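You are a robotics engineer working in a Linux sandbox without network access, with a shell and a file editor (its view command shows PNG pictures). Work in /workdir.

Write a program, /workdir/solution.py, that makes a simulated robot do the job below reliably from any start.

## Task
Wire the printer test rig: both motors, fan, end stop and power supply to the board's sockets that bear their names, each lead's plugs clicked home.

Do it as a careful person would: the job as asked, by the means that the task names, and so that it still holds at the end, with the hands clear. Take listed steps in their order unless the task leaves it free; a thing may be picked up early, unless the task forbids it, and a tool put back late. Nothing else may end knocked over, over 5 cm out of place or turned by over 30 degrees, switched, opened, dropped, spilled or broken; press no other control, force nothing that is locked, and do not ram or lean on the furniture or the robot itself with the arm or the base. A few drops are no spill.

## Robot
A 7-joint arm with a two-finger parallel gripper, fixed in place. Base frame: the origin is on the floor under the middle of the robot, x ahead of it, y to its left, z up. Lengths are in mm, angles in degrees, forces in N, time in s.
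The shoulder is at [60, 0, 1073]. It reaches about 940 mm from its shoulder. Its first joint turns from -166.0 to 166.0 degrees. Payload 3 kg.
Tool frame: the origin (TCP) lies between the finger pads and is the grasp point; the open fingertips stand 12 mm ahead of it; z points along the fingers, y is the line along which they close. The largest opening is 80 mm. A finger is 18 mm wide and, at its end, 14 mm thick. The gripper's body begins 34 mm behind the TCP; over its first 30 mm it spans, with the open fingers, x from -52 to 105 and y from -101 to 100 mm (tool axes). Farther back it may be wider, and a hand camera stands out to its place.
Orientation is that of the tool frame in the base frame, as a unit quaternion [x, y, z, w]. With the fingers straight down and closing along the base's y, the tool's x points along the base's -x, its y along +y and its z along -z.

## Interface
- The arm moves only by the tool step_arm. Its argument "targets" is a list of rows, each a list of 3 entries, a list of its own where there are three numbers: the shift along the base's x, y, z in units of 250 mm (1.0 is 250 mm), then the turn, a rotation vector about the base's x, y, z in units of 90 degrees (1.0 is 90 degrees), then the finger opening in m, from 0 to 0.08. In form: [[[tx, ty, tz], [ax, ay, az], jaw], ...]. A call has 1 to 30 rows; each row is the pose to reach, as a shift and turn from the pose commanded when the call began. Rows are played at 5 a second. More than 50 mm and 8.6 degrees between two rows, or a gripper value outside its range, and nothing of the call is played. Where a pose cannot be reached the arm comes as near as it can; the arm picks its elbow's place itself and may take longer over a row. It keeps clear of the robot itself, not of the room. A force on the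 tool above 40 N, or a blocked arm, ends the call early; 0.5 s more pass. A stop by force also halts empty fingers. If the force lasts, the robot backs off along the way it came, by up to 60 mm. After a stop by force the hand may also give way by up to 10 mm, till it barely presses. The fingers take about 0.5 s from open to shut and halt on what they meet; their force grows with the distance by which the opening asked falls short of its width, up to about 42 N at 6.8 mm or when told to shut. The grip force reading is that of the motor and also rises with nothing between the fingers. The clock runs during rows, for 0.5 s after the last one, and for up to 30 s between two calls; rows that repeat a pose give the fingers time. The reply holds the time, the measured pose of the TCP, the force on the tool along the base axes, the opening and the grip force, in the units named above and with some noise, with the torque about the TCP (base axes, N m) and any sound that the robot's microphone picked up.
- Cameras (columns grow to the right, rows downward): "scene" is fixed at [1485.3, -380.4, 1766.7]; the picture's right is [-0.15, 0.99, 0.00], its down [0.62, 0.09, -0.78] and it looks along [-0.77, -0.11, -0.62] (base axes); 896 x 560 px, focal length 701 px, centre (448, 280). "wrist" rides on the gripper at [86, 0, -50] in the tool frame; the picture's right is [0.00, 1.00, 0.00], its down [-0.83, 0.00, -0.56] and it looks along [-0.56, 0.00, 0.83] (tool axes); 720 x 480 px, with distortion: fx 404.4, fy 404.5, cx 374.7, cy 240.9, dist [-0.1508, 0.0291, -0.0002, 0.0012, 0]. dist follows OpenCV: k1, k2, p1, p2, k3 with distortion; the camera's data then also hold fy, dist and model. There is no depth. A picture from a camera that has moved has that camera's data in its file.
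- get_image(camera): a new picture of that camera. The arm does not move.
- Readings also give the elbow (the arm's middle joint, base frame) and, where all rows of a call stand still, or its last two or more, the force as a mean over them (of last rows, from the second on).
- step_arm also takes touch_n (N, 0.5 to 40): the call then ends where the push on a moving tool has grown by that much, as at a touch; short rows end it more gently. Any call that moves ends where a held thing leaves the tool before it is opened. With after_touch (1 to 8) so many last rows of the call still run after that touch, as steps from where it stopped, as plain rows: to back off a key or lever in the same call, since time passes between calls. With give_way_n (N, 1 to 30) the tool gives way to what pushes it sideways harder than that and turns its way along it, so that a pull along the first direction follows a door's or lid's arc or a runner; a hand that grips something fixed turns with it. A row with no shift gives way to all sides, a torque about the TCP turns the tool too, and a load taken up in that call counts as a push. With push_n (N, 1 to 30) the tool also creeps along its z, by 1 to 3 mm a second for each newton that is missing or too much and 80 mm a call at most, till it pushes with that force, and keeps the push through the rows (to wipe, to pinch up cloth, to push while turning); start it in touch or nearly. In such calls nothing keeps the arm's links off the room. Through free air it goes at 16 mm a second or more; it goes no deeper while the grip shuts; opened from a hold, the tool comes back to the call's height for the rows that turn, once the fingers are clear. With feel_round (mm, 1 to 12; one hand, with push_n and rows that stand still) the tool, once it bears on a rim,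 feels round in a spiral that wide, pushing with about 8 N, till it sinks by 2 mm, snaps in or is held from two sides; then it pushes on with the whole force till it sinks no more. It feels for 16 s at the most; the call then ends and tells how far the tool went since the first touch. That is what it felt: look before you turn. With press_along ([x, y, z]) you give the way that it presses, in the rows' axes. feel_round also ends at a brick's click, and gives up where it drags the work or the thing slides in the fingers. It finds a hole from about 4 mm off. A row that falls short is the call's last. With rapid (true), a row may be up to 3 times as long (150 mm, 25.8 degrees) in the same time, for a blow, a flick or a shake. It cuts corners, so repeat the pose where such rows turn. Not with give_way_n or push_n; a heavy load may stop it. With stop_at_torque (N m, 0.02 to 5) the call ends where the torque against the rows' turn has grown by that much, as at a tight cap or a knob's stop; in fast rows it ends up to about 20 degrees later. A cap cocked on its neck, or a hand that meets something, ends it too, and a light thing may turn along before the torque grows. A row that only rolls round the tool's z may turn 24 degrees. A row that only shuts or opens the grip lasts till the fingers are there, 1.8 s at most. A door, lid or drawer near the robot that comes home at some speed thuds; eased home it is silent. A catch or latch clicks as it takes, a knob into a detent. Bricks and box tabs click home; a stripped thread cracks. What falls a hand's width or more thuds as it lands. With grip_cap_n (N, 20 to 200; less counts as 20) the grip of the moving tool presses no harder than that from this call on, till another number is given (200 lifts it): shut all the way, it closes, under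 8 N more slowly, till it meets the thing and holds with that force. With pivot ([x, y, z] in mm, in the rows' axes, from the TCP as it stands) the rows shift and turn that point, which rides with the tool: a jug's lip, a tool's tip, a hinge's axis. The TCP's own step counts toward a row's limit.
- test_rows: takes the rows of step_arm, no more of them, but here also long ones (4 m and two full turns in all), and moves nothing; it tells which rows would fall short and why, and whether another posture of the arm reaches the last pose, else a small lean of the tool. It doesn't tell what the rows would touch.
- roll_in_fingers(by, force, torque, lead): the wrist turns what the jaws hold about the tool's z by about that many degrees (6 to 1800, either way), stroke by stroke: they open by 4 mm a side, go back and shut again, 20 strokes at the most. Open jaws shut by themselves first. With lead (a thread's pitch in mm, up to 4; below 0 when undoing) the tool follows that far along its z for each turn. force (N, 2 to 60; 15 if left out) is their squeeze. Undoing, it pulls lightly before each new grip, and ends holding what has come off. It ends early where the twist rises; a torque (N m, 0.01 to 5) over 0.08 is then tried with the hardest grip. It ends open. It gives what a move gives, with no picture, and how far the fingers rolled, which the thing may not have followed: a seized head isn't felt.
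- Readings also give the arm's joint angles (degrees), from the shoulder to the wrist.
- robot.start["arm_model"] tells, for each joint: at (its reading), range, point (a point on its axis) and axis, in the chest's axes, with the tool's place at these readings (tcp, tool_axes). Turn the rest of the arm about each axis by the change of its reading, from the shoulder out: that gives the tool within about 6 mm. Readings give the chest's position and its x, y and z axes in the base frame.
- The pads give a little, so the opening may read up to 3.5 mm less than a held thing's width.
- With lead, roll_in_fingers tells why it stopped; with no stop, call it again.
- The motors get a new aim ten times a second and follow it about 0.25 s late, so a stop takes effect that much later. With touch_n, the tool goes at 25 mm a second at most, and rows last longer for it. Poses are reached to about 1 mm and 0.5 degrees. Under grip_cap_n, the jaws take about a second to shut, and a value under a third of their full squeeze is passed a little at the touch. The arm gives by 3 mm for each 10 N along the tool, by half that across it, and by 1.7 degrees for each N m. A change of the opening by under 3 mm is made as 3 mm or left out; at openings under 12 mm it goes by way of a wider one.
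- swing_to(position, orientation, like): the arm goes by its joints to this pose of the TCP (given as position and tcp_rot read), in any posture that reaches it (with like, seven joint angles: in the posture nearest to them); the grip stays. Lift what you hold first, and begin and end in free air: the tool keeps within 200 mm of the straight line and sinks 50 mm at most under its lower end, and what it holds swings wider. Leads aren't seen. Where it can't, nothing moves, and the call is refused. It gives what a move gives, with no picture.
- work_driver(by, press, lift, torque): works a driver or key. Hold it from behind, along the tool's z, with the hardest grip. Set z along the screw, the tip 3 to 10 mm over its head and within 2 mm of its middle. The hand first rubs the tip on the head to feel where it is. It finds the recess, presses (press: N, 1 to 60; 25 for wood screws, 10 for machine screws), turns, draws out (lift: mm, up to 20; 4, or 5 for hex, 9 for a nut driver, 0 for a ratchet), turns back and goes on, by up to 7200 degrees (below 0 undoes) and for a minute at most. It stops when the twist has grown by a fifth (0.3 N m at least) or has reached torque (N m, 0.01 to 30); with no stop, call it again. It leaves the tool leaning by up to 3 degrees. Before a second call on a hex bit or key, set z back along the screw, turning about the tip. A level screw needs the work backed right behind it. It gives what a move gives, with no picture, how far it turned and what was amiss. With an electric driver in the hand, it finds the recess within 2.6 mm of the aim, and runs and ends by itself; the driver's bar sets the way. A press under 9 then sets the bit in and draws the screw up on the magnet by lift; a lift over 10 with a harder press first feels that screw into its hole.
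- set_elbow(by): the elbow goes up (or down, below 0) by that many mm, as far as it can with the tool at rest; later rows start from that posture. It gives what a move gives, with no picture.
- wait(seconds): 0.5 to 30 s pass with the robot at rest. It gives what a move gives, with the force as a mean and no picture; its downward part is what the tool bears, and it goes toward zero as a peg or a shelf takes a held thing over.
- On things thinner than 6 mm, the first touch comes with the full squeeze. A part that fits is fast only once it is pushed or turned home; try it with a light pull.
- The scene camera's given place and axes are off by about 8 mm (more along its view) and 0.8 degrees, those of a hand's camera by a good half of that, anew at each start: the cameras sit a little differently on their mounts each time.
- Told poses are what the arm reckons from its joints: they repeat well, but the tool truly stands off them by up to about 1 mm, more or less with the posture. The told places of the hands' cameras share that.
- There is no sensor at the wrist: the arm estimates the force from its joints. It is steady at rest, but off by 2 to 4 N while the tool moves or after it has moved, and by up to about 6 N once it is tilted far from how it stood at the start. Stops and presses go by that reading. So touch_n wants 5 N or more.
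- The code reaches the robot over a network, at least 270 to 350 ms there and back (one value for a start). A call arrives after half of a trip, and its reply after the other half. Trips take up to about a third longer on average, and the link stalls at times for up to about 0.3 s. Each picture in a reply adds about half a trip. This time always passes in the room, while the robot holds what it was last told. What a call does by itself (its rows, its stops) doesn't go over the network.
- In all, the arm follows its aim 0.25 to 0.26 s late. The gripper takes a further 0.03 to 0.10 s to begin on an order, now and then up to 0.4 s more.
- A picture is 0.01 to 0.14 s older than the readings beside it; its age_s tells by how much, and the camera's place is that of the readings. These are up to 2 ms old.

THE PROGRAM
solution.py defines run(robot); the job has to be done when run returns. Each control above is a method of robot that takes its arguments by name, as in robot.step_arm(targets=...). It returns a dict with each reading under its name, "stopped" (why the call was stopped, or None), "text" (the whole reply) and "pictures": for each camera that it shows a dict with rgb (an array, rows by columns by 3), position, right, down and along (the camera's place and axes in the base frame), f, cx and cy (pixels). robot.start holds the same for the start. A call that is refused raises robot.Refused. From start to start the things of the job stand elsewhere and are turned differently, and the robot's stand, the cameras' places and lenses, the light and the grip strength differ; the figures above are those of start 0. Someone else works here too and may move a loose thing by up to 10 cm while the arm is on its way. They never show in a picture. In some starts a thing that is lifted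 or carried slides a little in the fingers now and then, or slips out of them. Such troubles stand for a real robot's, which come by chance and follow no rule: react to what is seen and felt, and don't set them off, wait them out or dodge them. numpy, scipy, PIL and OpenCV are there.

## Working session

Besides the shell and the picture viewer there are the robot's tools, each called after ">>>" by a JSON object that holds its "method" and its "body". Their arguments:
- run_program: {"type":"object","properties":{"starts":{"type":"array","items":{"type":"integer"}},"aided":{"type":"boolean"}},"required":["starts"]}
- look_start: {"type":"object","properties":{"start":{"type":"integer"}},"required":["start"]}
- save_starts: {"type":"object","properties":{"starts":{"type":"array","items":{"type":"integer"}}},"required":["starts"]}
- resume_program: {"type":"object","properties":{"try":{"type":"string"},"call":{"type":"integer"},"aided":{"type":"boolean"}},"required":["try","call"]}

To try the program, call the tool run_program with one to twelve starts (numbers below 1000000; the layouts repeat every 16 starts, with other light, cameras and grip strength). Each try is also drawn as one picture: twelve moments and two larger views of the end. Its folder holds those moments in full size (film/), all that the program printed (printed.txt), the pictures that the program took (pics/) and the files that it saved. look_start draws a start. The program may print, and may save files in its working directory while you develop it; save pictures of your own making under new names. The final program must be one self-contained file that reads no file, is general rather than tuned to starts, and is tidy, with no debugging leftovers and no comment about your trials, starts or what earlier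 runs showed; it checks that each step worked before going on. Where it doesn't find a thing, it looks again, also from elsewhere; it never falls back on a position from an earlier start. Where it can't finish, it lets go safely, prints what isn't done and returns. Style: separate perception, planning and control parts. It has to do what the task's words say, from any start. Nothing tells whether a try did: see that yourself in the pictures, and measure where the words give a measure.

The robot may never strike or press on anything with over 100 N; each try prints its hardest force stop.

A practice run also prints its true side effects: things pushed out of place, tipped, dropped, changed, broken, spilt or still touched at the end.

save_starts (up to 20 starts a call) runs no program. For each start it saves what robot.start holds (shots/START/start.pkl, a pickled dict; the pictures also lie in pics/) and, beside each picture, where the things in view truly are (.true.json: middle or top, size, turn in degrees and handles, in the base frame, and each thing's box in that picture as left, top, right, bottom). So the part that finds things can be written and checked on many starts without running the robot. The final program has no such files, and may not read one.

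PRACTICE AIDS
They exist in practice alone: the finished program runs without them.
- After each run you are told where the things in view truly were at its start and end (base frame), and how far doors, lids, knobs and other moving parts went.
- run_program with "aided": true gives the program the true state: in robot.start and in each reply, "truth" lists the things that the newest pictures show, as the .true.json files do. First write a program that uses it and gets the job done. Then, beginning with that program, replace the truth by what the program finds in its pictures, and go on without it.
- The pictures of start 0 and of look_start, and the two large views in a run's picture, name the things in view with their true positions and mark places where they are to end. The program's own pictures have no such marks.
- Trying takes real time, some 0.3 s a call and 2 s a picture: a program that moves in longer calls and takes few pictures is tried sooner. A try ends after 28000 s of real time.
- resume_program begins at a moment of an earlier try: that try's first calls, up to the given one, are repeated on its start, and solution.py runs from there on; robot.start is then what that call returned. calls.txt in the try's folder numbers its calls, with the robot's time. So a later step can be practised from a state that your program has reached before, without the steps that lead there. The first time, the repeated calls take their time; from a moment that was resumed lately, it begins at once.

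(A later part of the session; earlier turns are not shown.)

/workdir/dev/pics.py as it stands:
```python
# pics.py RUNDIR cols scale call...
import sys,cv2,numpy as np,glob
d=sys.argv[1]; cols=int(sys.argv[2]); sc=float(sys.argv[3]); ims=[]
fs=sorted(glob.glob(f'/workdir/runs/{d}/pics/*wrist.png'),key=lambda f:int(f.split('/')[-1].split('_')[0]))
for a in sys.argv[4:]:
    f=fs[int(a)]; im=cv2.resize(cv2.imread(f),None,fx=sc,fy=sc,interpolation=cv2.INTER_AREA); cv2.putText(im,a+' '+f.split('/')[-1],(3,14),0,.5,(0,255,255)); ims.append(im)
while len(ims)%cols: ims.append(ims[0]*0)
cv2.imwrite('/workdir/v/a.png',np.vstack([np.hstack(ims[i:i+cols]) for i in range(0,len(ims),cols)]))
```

View /workdir/v/a.png

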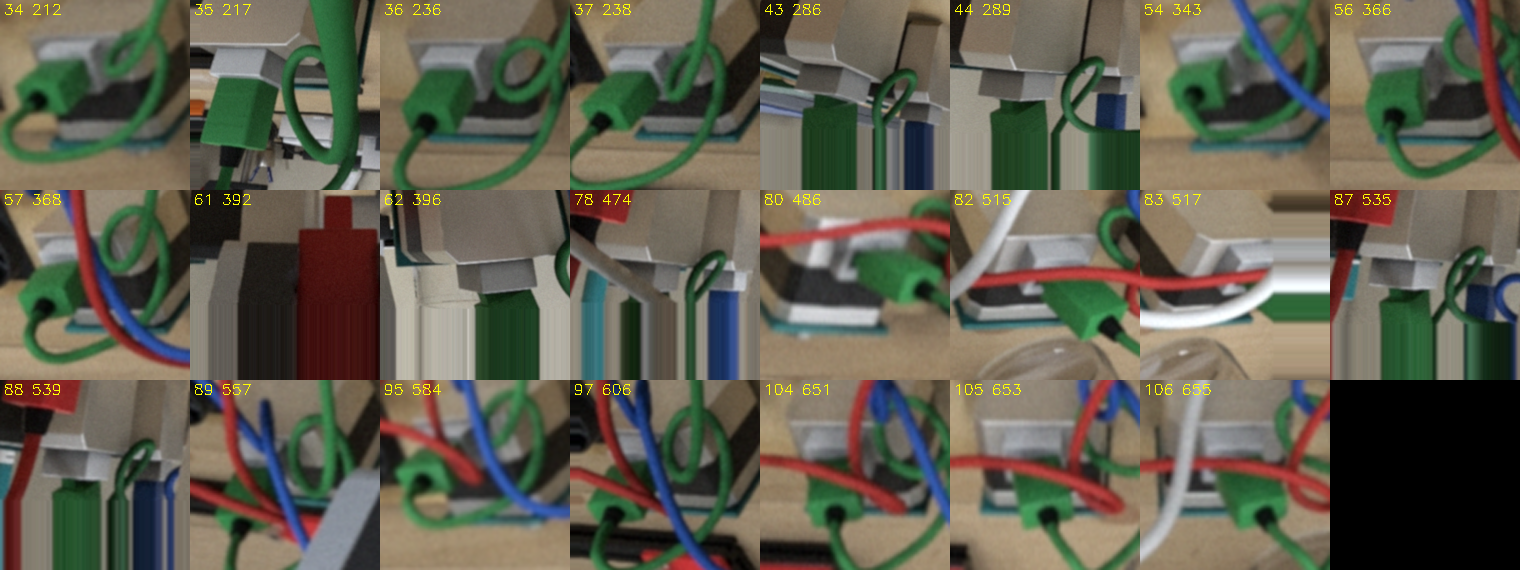

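```bash
cd /workdir && grep -n "^def \|^class \|^    def \|^# ---\|^# ===" solution.py | head -220; ls src dev
```

```text
19:# ======================================================================================================
21:# ======================================================================================================
27:def turn(axis, degrees):
31:def turn_vector(matrix):
35:def heading(v):
39:def wrap(angle, middle=0.0):
43:class Pose:
46:    def __init__(self, R=np.eye(3), p=(0, 0, 0)):
50:    def of(six):
53:    def __call__(self, points):
56:    def __matmul__(self, other):
59:    def __add__(self, shift):
63:    def inv(self):
70:def hand_turn(yaw, lean=0.0, roll=0.0):
75:def hand_angles(R):
80:def box(x0, x1, y0, y1, z0, z1):
84:def corners(block):
88:def skin(block, step):
95:def box_distance(points, block):
101:# ======================================================================================================
103:# ======================================================================================================
156:def nose_box(lead):
161:def seated(socket, flip=1):
178:def stand_angle(held):
183:def held_across(held):
188:def pad_patch(held):
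196:def finger_blocks(opening):
204:# ======================================================================================================
206:# ======================================================================================================
211:def ramp(value, lo, hi):
215:def camera_pose(picture):
220:class View:
223:    def __init__(self, picture, frame=Pose(), mount=Pose(), gains=(1, 1, 1)):
235:    def add_hand(self, tool, opening):
244:    def pixels_of(self, local):
253:    def project(self, points):
256:    def rays(self, pixels):
263:    def scale(self, point):
267:    def shows(self, points, border=5):
272:    def read(image, pixels):
278:    def sample(self, image, points):
281:    def colour(self, name):
306:# ---- the rig
308:def top_points(block, step, inset=0.0):
313:def rig_marks():
315:    def tops(colour):
328:def rig_pose(x, y, z, yaw):
332:def rig_search(view, around, reach, steps, blur):
344:def best_rig(view):
358:def spot_rig(picture, least):
365:def find_mouth(view, name, place, reach):
369:    def grid(half):
388:def survey_rig(pictures, guess, gains):
422:# ---- loose plugs
433:def first_hit(origin, rays, blocks):
443:def ends_on_lookalike(origin, rays, colour):
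449:def halves(pixels):
456:def blobs(view, colour, height=20, blocks=(), least=50, most=1800):
458:    def scale(pixel):
479:def plug_places(views, colour):
498:def outline_distance(pixels, points):
506:class PlugModel:
509:    def __init__(self, lead):
522:class Patch:
525:    def __init__(self, view, place, model, mm, beside):
541:    def draw(self, pose, grow=0.0):
551:    def misses(self, pose):
555:    def agreement(self, pose):
563:def plug_turns():
573:def settle(patches, pose, rounds):
577:    def moved(six):
581:    def misses(six):
598:def refine_plug(views, lead, pose, beside):
607:def fit_plug(views, lead, place, beside):
625:def find_plugs(views, lead, taken=()):
641:def colour_fill(views, colour, place):
648:def find_hanging(view, lead, expected):
656:def rides(view, lead):
662:def lead_points(views, lead, block):
674:def points_round(views, leads, plug, reach):
682:def leads_near(views, plug):
692:def touches_other(views, lead, plug):
698:def free_strand(views, lead, plug):
707:    def gap(mask):
718:def cord_stretches(points):
730:def socket_state(views, lead, socket):
740:def askew(views, lead, socket):
746:# ---- a plug between the pads
748:def slipped(held, x, y, z, degrees):
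755:def can_be_held(held):
762:class HeldPlug:
765:    def __init__(self, view, lead, expected, width, doubt):
777:    def edge_strength(self, sigma, pixels, outline):
783:    def outline(self, held):
813:    def shown(self, points, outline):
817:    def unlikeliness(self, states):
820:    def search(self):
836:    def refine(self, state):
860:def find_held(view, lead, expected, width, doubt):
869:# ======================================================================================================
871:# ======================================================================================================
904:def hand_body_points():
914:def hand_points(opening):
918:def plug_points(lead):
922:def upright(angle, across=0):
928:def winding(pose, tether):
933:def swivel(held, degrees):
940:class Swing:
943:    def __init__(self, lead, held, goal, wall, lean, margin):
960:    def pose(self, step, ahead=0):
967:    def step_at(self, pose):
972:class Planner:
975:    def __init__(self, shoulder):
981:    def clearance(self, points):
993:    def yaw_middle(self, p):
997:    def posture(self, pose):
1017:    def strain(self, pose):
1022:    def eased(self, pose):
1028:    def level(self, pose):
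1032:    def drawn_in(self, pose):
1037:    def tipped(self, place):
1041:    def levelled(self, waypoints):
1046:    def plain_joints(self, pose):
1051:    def plug_angle(self, socket, across=0):
1064:    def takes(self, socket, across):
1068:    def stands(self, held, socket):
1073:    def between(self, a, b, mm=45.0, degrees=8.0):
1083:    def way(self, start, goal, points, least=0.0, margin=8.0):
1091:    def view(self, target, distance, yaw=0.0, lean=0.0):
1097:    def tether(self, lead):
1104:    def under_cord(self, place):
1112:    def grasp(self, plug, mates, others, socket, missed, floor):
1145:    def clears(grasp, plugs):
1151:    def grasp_with(self, plug, R, width, opening, floor, others=np.zeros((0, 3))):
1176:    def drags(self, plug, others, missed):
1190:    def pinch(self, stretches, leads, ends, missed):
1211:    def lay_down(self, points, held, spot, cord):
1227:    def squared(held):
1236:    def walls(self):
1243:    def swing(self, lead, held, socket, near, margin=2.2, blocked=()):
1271:    def layings(self, lead):
1284:    def insertions(self, held, socket, tether=None):
1298:# ======================================================================================================
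1300:# ======================================================================================================
1302:class Arm:
1305:    def __init__(self, robot):
1315:    def pose(self):
1320:    def width(self):
1324:    def grips(self):
1328:    def pinches(self):
1333:    def force(self):
1336:    def work_in(self, frame):
1340:    def row(self, pose):
1345:    def note(self, reply):
1354:    def follow(self, poses, jaw=None, rest=0, **options):
1374:    def change_posture(self, joints):
1383:    def picture(self, camera='wrist'):
1387:# ======================================================================================================
1389:# ======================================================================================================
1391:class Setback(Exception):
1395:class OutOfReach(Setback):
1417:class Job:
1418:    def __init__(self, robot):
1438:    def tether(self):
1441:    def points(self, opening=0.0):
1448:    def go(self, *waypoints, mm=45.0, **options):
1456:    def move(self, *waypoints, **options):
1460:    def travel(self, goal, least=0.0, via=(), **options):
1470:    def rise(self, height):
1474:    def carry(self, goal):
1484:    def carry_hanging(self, goal, spot, doubts=False):
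1510:    def shed(self):
1519:    def unwind(self):
1530:    def view(self):
1536:    def look(self, target, distance=260, yaw=0):
1549:    def work_in(self, frame):
1553:    def find_rig(self):
1576:    def look_for_plugs(self, place):
1580:    def find_loose(self):
1606:    def measure(self, doubt, *others):
1622:    def pick(self, socket):
1665:    def draw_clear(self):
1681:    def pinch_cord(self):
1700:    def lay_out(self, length):
1714:    def free_lane(self):
1719:    def reach(self, pose):
1725:    def shut(self):
1730:    def take(self, pose, width, held):
1740:    def release(self, spare=4.5, then=None, rise=90):
1750:    def grip_seated(self, socket, *angles):
1769:    def vacate(self, socket):
1773:    def unplug(self, socket, angle):
1781:    def put_down(self):
1803:    def shake_off(self):
1820:    def let_go(self):
1838:    def is_over(self, socket):
1841:    def stand_up(self, socket, margin):
1876:    def home(self, socket):
1885:    def insert(self, socket, sweep=0):
1911:    def sweep(self, home, way):
1917:    def feel_mouth(self, home, nearer=4):
1941:    def set_down(self, home):
1946:    def push(self, home):
1972:    def open_ends(self, lead):
1975:    def connect(self, anew):
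2004:    def wire(self, lead):
2022:    def set_aside(self, lead):
2035:    def feels_plug(self, socket):
2045:    def check(self):
2068:    def wire_all(self):
2092:def run(robot):
dev:
b3_old.py
ba.py
ba4.pkl
base.py
cal.pkl
cal.py
e1.py
e2.py
e3.py
e4.py
e5.py
e6.py
e78.py
e79.py
e80.py
ed.py
final_072.py
final_083.py
final_086.py
final_088.py
first.pkl
geo.py
h1.py
hang.pkl
hang2.pkl
held.pkl
held2.pkl
held3.pkl
heldres.pkl
heldset.py
hook.py
lib.py
m1.py
m2.py
m3.py
m4.py
m5.py
m6.py
mk.sh
pics.py
pr.sh
s2.py
sb.sh
sc.py
sh.py
sheet.py
shoulders.pkl
src_027
src_030
src_033
src_036
src_043
src_048
src_049
src_051
src_052
src_054
src_056
src_065
src_071
src_072
src_076
src_077
src_078
src_082
src_083
src_086
src_088
t1.py
t10.py
t11.py
t12.py
t13.py
t14.py
t15.py
t16.py
t17.py
t2.py
t20.py
t21.py
t22.py
t23.py
t24.py
t25.py
t26.py
t27.py
t28.py
t29.py
t3.py
t30.py
t31.py
t32.py
t33.py
t34.py
t35.py
t36.py
t37.py
t38.py
t39.py
t4.py
t40.py
t41.py
t448.py
t5.py
t50.py
t51.py
t52.py
t53.py
t54.py
t55.py
t56.py
t57.py
t58.py
t59.py
t6.py
t60.py
t61.py
t62.py
t63.py
t64.py
t65.py
t66.py
t67.py
t68.py
t7.py
t70.py
t71.py
t72.py
t73.py
t74.py
t75.py
t76.py
t8.py
t80.py
t81.py
t82.py
t83.py
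t84.py
t9.py
x1.py
x10.py
x11.py
x12.py
x13.py
x14.py
x15.py
x16.py
x17.py
x18.py
x19.py
x2.py
x20.py
x21.py
x3.py
x4.py
x5.py
x6.py
x7.py
x8.py
x9.py

src:
a_model.py
b1_percept.py
b2_plugs.py
b3_held.py
c_plan.py
d_ctrl.py
e_job.py
```

```bash
cd /workdir && python3 dev/pics.py 088_start1043 3 0.7 39 40 41 42 43 44; sed -n 215,270p runs/088_start1043/calls.txt | tr '\n' ';'
```

```text
215 402.8 s step_arm;216 404.5 s step_arm;217 405.7 s step_arm;218 407.0 s step_arm;219 408.2 s step_arm;220 409.4 s step_arm;221 410.7 s step_arm;222 411.9 s step_arm;223 413.2 s step_arm;224 414.8 s step_arm;225 415.2 s get_image;226 417.8 s step_arm;227 423.8 s step_arm;228 427.5 s step_arm;229 428.9 s step_arm;230 429.2 s get_image;231 435.0 s step_arm;232 437.3 s step_arm;233 439.5 s step_arm;234 441.9 s step_arm;235 444.2 s step_arm;236 445.8 s step_arm;237 447.3 s step_arm;238 448.7 s step_arm;239 450.4 s step_arm;240 452.0 s step_arm;241 453.8 s step_arm;242 455.3 s step_arm;243 456.9 s step_arm;244 458.8 s step_arm;245 461.0 s step_arm;246 461.3 s get_image;247 465.2 s step_arm;248 466.7 s step_arm;249 467.0 s get_image;250 472.8 s step_arm;251 474.5 s step_arm;252 476.7 s step_arm;253 479.1 s step_arm;254 481.4 s step_arm;255 483.1 s step_arm;256 484.7 s step_arm;257 486.1 s step_arm;258 487.6 s step_arm;259 489.3 s step_arm;260 490.5 s step_arm;261 491.6 s step_arm;262 493.0 s step_arm;263 494.4 s step_arm;264 495.9 s step_arm;265 501.7 s step_arm;266 502.0 s get_image;267 503.4 s step_arm;268 503.8 s get_image;269 505.2 s step_arm;270 505.6 s get_image;
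```

View /workdir/v/a.png

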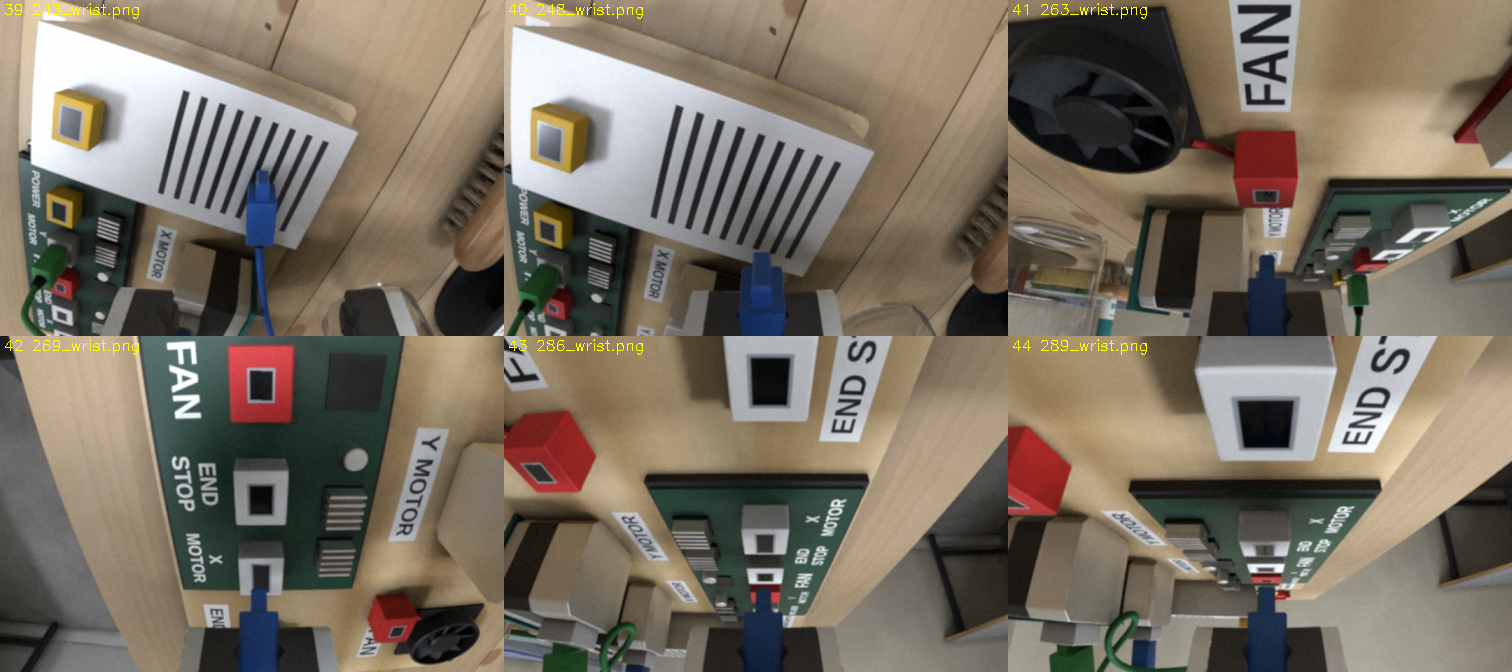

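```bash
cd /workdir && sed -n 104,202p solution.py; sed -n 500,648p solution.py; sed -n 728,745p solution.py
```

```text
Socket = namedtuple('Socket', 'top height mouth colour')
Lead = namedtuple('Lead', 'name colour nose board device')

SOCKETS = {
    'board X MOTOR': Socket((0, -66, 25.2), 10.6, (6, 14), 'white'),
    'board END STOP': Socket((0, -33, 25.2), 10.6, (7, 10), 'white'),
    'board FAN': Socket((0, 0, 25.2), 10.6, (6, 7), 'red'),
    'board Y MOTOR': Socket((0, 33, 25.2), 10.6, (6, 14), 'white'),
    'board POWER': Socket((0, 66, 25.2), 10.6, (8, 12), 'yellow'),
    'END STOP': Socket((-0.8, -128, 24), 13, (7, 10), 'white'),
    'FAN': Socket((63.2, -104, 24), 15, (6, 7), 'red'),
    'Y MOTOR': Socket((83, -38, 60), 9, (6, 14), 'white'),
    'X MOTOR': Socket((83, 42, 60), 9, (6, 14), 'white'),
    'POWER SUPPLY': Socket((19.2, 133, 50), 9, (8, 12), 'yellow'),
}
# In the order of the task; the Y motor comes first, as the X motor's cord bows over its socket.
LEADS = [
    Lead('Y motor lead', 'green', (13, 5), 'board Y MOTOR', 'Y MOTOR'),
    Lead('X motor lead', 'blue', (13, 5), 'board X MOTOR', 'X MOTOR'),
    Lead('fan lead', 'red', (6, 5), 'board FAN', 'FAN'),
    Lead('end stop lead', 'white', (9, 6), 'board END STOP', 'END STOP'),
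    Lead('power lead', 'yellow', (11, 7), 'board POWER', 'POWER SUPPLY'),
]
CORD_LENGTH, CORD_THICKNESS = 240, 3.5

PARTS = {
    'plate': box(-37.5, 132.5, -170, 170, 0, 9),
    'board': box(-35, 40, -85, 85, 0, 14.6),
    'heat sinks': box(22, 36, -76, 76, 0, 22),
    'switch board': box(-10, 10, -161, -110, 0, 11),
    'switch': box(-7, 12, -161, -146, 0, 19),
    'fan': box(79, 120, -146, -105, 0, 19),
    'right motor': box(72, 117, -59, -17, 0, 51),
    'left motor': box(72, 117, 21, 63, 0, 51),
    'supply': box(-5, 123, 102, 164, 0, 41),
}
PARTS.update({name: box(s.top[0] - 8, s.top[0] + 8, s.top[1] - 9.5, s.top[1] + 9.5, 0, s.top[2])
              for name, s in SOCKETS.items()})
LABELS = [box(-27, -14, -157, -101, 0, 9.2), box(-27, -14, 102, 164, 0, 9.2), box(55, 69, -150, -117, 0, 9.2),
          box(54, 68, -67, -9, 0, 9.2), box(54, 68, 13, 71, 0, 9.2)]
BENCH = box(-2000, 2000, -2000, 2000, -100, 0)
BEHIND_RIG = [box(189, 500, -200, -25, 0, 25), box(180, 500, -25, 420, 0, 40), box(180, 500, -25, 75, 0, 100)]
WORK_AREA = [box(-200, 190, -750, 550, -8, 130), box(-200, 270, -750, -200, -8, 130)]

# A plug's frame: the origin in the body's front face, x across its width, z along the nose.
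PLUG_BODY = box(-8, 8, -5.5, 5.5, -20, 0)
PLUG_RELIEF = box(-3, 3, -3, 3, -26, -20)
PLUG_MIDDLE = np.array([0, 0, -10.0])
NOSE_LENGTH = 7


def nose_box(lead):
    w, t = lead.nose
    return box(-w / 2, w / 2, -t / 2, t / 2, 0, NOSE_LENGTH)


def seated(socket, flip=1):
    """The pose of a plug that is home in that socket."""
    return Pose(np.array([[0, flip, 0], [flip, 0, 0], [0, 0, -1]]), SOCKETS[socket].top)


# The arm: the lengths between its joints, the angle that the forearm's offset makes, the last joint's middle.
UPPER_ARM, FOREARM, WRIST_OFFSET, HAND_LENGTH = 326.6, 392.8, 88, 207
FOREARM_OFFSET, TWIST_MIDDLE = 12.1, -45

# The hand, in the tool frame.
PAD = box(-9, 9, 0, 14, -11, 12)
HAND_BLOCKS = [box(-19, 19, -101, 101, -100, -35), box(-52, -19, -18, 18, -88, -50),
               box(-45, 48, -45, 45, -200, -110)]
CAMERA_OUTLINE = np.array([[103, -56], [115, -76], [94, -90], [30, -103], [77, -71], [103, -56]], float)
CAMERA_AT, CAMERA_ALONG = np.array([86, 0, -50.0]), np.array([-0.56, 0, 0.83])


def stand_angle(held):
    """By how much the nose of a plug with that pose in the tool frame points off the fingers, camera-wards."""
    return np.degrees(np.arctan2(held.R[0, 2], held.R[2, 2]))


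def held_across(held):
    """Whether the pads hold a plug with that pose in the tool frame across its width (0) or its thickness (1)."""
    return int(np.argmax(abs(held.R[1, :2])))


def pad_patch(held):
    """Middle and area of the patch where the pads cover a plug with that pose in the tool frame."""
    x, z = np.meshgrid(np.arange(-8.5, 9), np.arange(-10.5, 12))
    patch = np.c_[x.ravel(), np.zeros(x.size), z.ravel()]
    patch = patch[box_distance(held.inv(patch + [0, held(PLUG_MIDDLE)[1], 0]), PLUG_BODY) <= 0]
    return (patch.mean(0) if len(patch) else np.zeros(3)), len(patch)


def finger_blocks(opening):
    blocks = []
    for block in (PAD, box(-9, 9, 0, 20, -18, -11), box(-10, 10, 0, 26, -35, -18)):
        near = block + [0, opening / 2, 0]
        blocks += [near, np.sort(near * [1, -1, 1], axis=0)]
    return blocks

    hull = points[cv2.convexHull(np.float32(points), returnPoints=False)[:, 0]]
    edges = np.roll(hull, -1, 0) - hull
    normals = edges[:, ::-1] * [1, -1] / (norm(edges, axis=1, keepdims=True) + 1e-9)
    return (normals @ pixels.T - (hull * normals).sum(1)[:, None]).max(0)


class PlugModel:
    """A plug as it shows, in convex pieces with rounded edges: body, nose, black strain relief and the cord's beginning."""

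    def __init__(self, lead):
        square = np.array([[1, 1], [1, -1], [-1, -1], [-1, 1]] * 2)
        ring = np.array([(turn(Z, angle) @ X)[:2] for angle in range(0, 360, 45)])
        w, t = np.array(lead.nose) * [0.46, 0.5] + [0.16, 0.1]
        pieces = [[(square * [7.5, 5.0], -0.5), (square * [7.5, 5.0], -19.4)],
                  [(square[:4] * [w, t], -2), (square[:4] * [w, t], 5.95), (square * [w - 0.95, t - 0.95], 6.9)],
                  [(ring * 3.56, -19.7), (ring * 2.48, -25.7)],
                  [(square * 0.8, -26.6), (square * 0.8, -32)]]
        self.cores = np.array([[(x, y, z) for outline, z in piece for x, y in outline] for piece in pieces])
        self.radii = np.array([0.35, 0.0, 0.0, 0.9])
        self.colour = lead.colour


class Patch:
    """The part of a view round a place, short of the places beside it, for comparing with a plug's outline."""

    def __init__(self, view, place, model, mm, beside):
        self.view, self.model, self.scale = view, model, view.scale(place)
        self.soft = max(1.2, mm * self.scale)
        steps = np.arange(-27, 27.1, mm) * self.scale
        pixels = np.stack(np.meshgrid(steps, steps), -1).reshape(-1, 2)
        middle = view.project(place)
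        self.pixels = pixels[norm(pixels, axis=1) < 27.1 * self.scale] + middle
        rays, origin = view.rays(self.pixels), view.pose.p
        usable = first_hit(origin, rays, PARTS.values()) > norm(place - origin) - 6
        usable &= ~ends_on_lookalike(origin, rays, model.colour)
        for other in map(view.project, beside):
            if norm(other - middle) > 15 * self.scale:
                usable &= norm(self.pixels - other, axis=1) > norm(self.pixels - middle, axis=1)
        self.weight = view.read(view.free, self.pixels) * usable
        self.colour, self.black = (view.read(view.colour(name), self.pixels) for name in (model.colour, 'black'))

    def draw(self, pose, grow=0.0):
        """Where the lead's colour and the black should show."""
        outlines = self.view.project(pose(self.model.cores))
        body, nose, relief, cord = (ramp(outline_distance(self.pixels, points) - (r + grow) * self.scale, self.soft, -self.soft)
                                    for points, r in zip(outlines, self.model.radii))
        solid = np.maximum(body, nose)
        if pose.R[:, 2] @ (pose.p - self.view.pose.p) > 0:
            return np.maximum(solid * (1 - relief), cord), relief * (1 - cord)
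        return np.maximum(solid, cord * (1 - relief)), relief * (1 - solid)

    def misses(self, pose):
        colour, black = self.draw(pose)
        return np.r_[(colour - self.colour) * self.weight, 0.7 * black * (1 - self.black) * self.weight]

    def agreement(self, pose):
        """The share of the plug that is in sight, and how well its outline fits there (1 at best)."""
        inner, wide = self.draw(pose, -0.5)[0], sum(self.draw(pose, 3.0))
        ring = np.clip(wide - sum(self.draw(pose, 0.7)), 0, 1) * self.weight
        seen = inner * self.weight
        return seen.sum() / (inner.sum() + 1), seen @ self.colour / (seen.sum() + 1) - ring @ self.colour / (ring.sum() + 1)


def plug_turns():
    """A coarse spread of the ways that a plug can be turned."""
    for dip, count in ((-30, 12), (0, 18), (25, 16), (50, 12), (75, 6)):
        for yaw, roll in itertools.product(np.arange(count) * 360 / count, (90, 45, 0, -45)):
            yield turn(Z, yaw) @ turn(Y, 90 + dip) @ turn(Z, roll)


PLUG_TURNS = list(plug_turns())


def settle(patches, pose, rounds):
    """The pose near that one whose outline fits the patches best, and what is left of the misfit."""
    middle = pose(PLUG_MIDDLE)

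    def moved(six):
        R = turn(six[3:], 5) @ pose.R
        return Pose(R, middle + six[:3] - R @ PLUG_MIDDLE)

    def misses(six):
        trial = moved(six)
        sunk = min(0.0, trial(corners(PLUG_BODY))[:, 2].min() + 0.5)
        return np.concatenate([patch.misses(trial) for patch in patches] + [[sunk], six * 0.03])

    six, miss = np.zeros(6), misses(np.zeros(6))
    for _ in range(rounds):
        slope = np.array([(misses(six + step) - miss) / 0.15 for step in np.eye(6) * 0.15])
        step = np.linalg.solve(slope @ slope.T + 0.3 * np.eye(6), -slope @ miss)
        tries = [(misses(six + step * k), six + step * k) for k in (2.0, 1.0, 0.4)]
        better, there = min(tries, key=lambda t: t[0] @ t[0])
        if better @ better > miss @ miss - 0.02:
            break
        miss, six = better, there
    return moved(six), miss @ miss


def refine_plug(views, lead, pose, beside):
    """A plug's pose from the views that show it, starting at that pose."""
    model, middle = PlugModel(lead), pose(PLUG_MIDDLE)
    patches = [Patch(view, middle, model, 0.6, beside) for view in views if view.shows(middle)]
    pose, _ = settle(patches, pose, 8)
    fits = [fit for share, fit in (patch.agreement(pose) for patch in patches) if share > 0.5]
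    return Sighting(pose, (np.mean(fits) + min(fits)) / 2 if len(fits) > 1 else 0.0)


def fit_plug(views, lead, place, beside):
    """The plug at about that place, whichever way it is turned."""
    model = PlugModel(lead)
    patches = [Patch(view, place, model, 1.3, beside) for view in views if view.shows(place)]
    poses = [Pose(R, place - R @ (PLUG_MIDDLE + Z)) for R in PLUG_TURNS]
    costs = [sum(norm(patch.misses(pose)) ** 2 for patch in patches) for pose in poses]
    starts = []
    for k in np.argsort(costs):
        if all(norm(poses[k].R[:, 2] - s.R[:, 2]) > 0.6 or abs(poses[k].R[:, 0] @ s.R[:, 0]) < 0.8 for s in starts):
            starts.append(poses[k])
            if len(starts) == 6:
                break
    best = min((settle(patches, start, 8) for start in starts), key=lambda fit: fit[1])
    R = turn(Z, 180) @ best[0].R
    pose, _ = min(best, settle(patches, Pose(R, best[0](PLUG_MIDDLE) - R @ PLUG_MIDDLE), 8), key=lambda fit: fit[1])
    return refine_plug(views, lead, pose, beside)


def find_plugs(views, lead, taken=()):
    """The loose plugs of that lead that the views show; those in the sockets named are left out."""
    known, places = [seated(name)([0, 0, z]) for name in taken for z in (-10, -18)], plug_places(views, lead.colour)[:10]
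    sightings, found = [], []
    for place in places:
        if all(norm(place - other) > 14 for other in known + [s.pose(PLUG_MIDDLE) for s in sightings if s.score > 0.8]):
            sightings.append(fit_plug(views, lead, place, places))
    for sighting in sorted(sightings, key=lambda s: -s.score):
        middle = sighting.pose(PLUG_MIDDLE)
        new = all(norm(middle - other) > 12 for other in known)
        if new and sighting.score > 0.66 and box_distance(middle, PARTS['board']) > 3.5:
            found.append(sighting.pose)
            known.append(middle)
    return found[:2]


def colour_fill(views, colour, place):
    """How much of that colour the views show round a place."""
    ball = place + corners(box(-2.5, 2.5, -2.5, 2.5, -2.5, 2.5))
    return np.mean([view.sample(view.colour(colour), ball).mean() for view in views
                    if view.sample(view.free, place[None])[0] > 0.5] or [0])


def find_hanging(view, lead, expected):


def socket_state(views, lead, socket):
    """What the views show of a socket: 'filled' with a plug of the lead, 'empty', or 'hidden'."""
    body = seated(socket)(skin(box(-5, 5, -3, 3, -17, -6), 3))
    views = [view for view in views if view.shows(body).all() and view.sample(view.free, body).min() > 0.5]
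    if sum(find_mouth(view, socket, Pose(), 2) is not None for view in views) > 1:
        return 'empty'
    fills = [view.sample(view.colour(lead.colour), body).mean() for view in views]
    return 'filled' if len(views) > 1 and np.median(fills) > 0.45 else 'hidden'


def askew(views, lead, socket):
    """How far the back of the plug in that socket stands off the socket's axis."""
    plug = refine_plug(views, lead, seated(socket), []).pose
    return norm((plug(Z * PLUG_BODY[0, 2]) - SOCKETS[socket].top)[:2])
```

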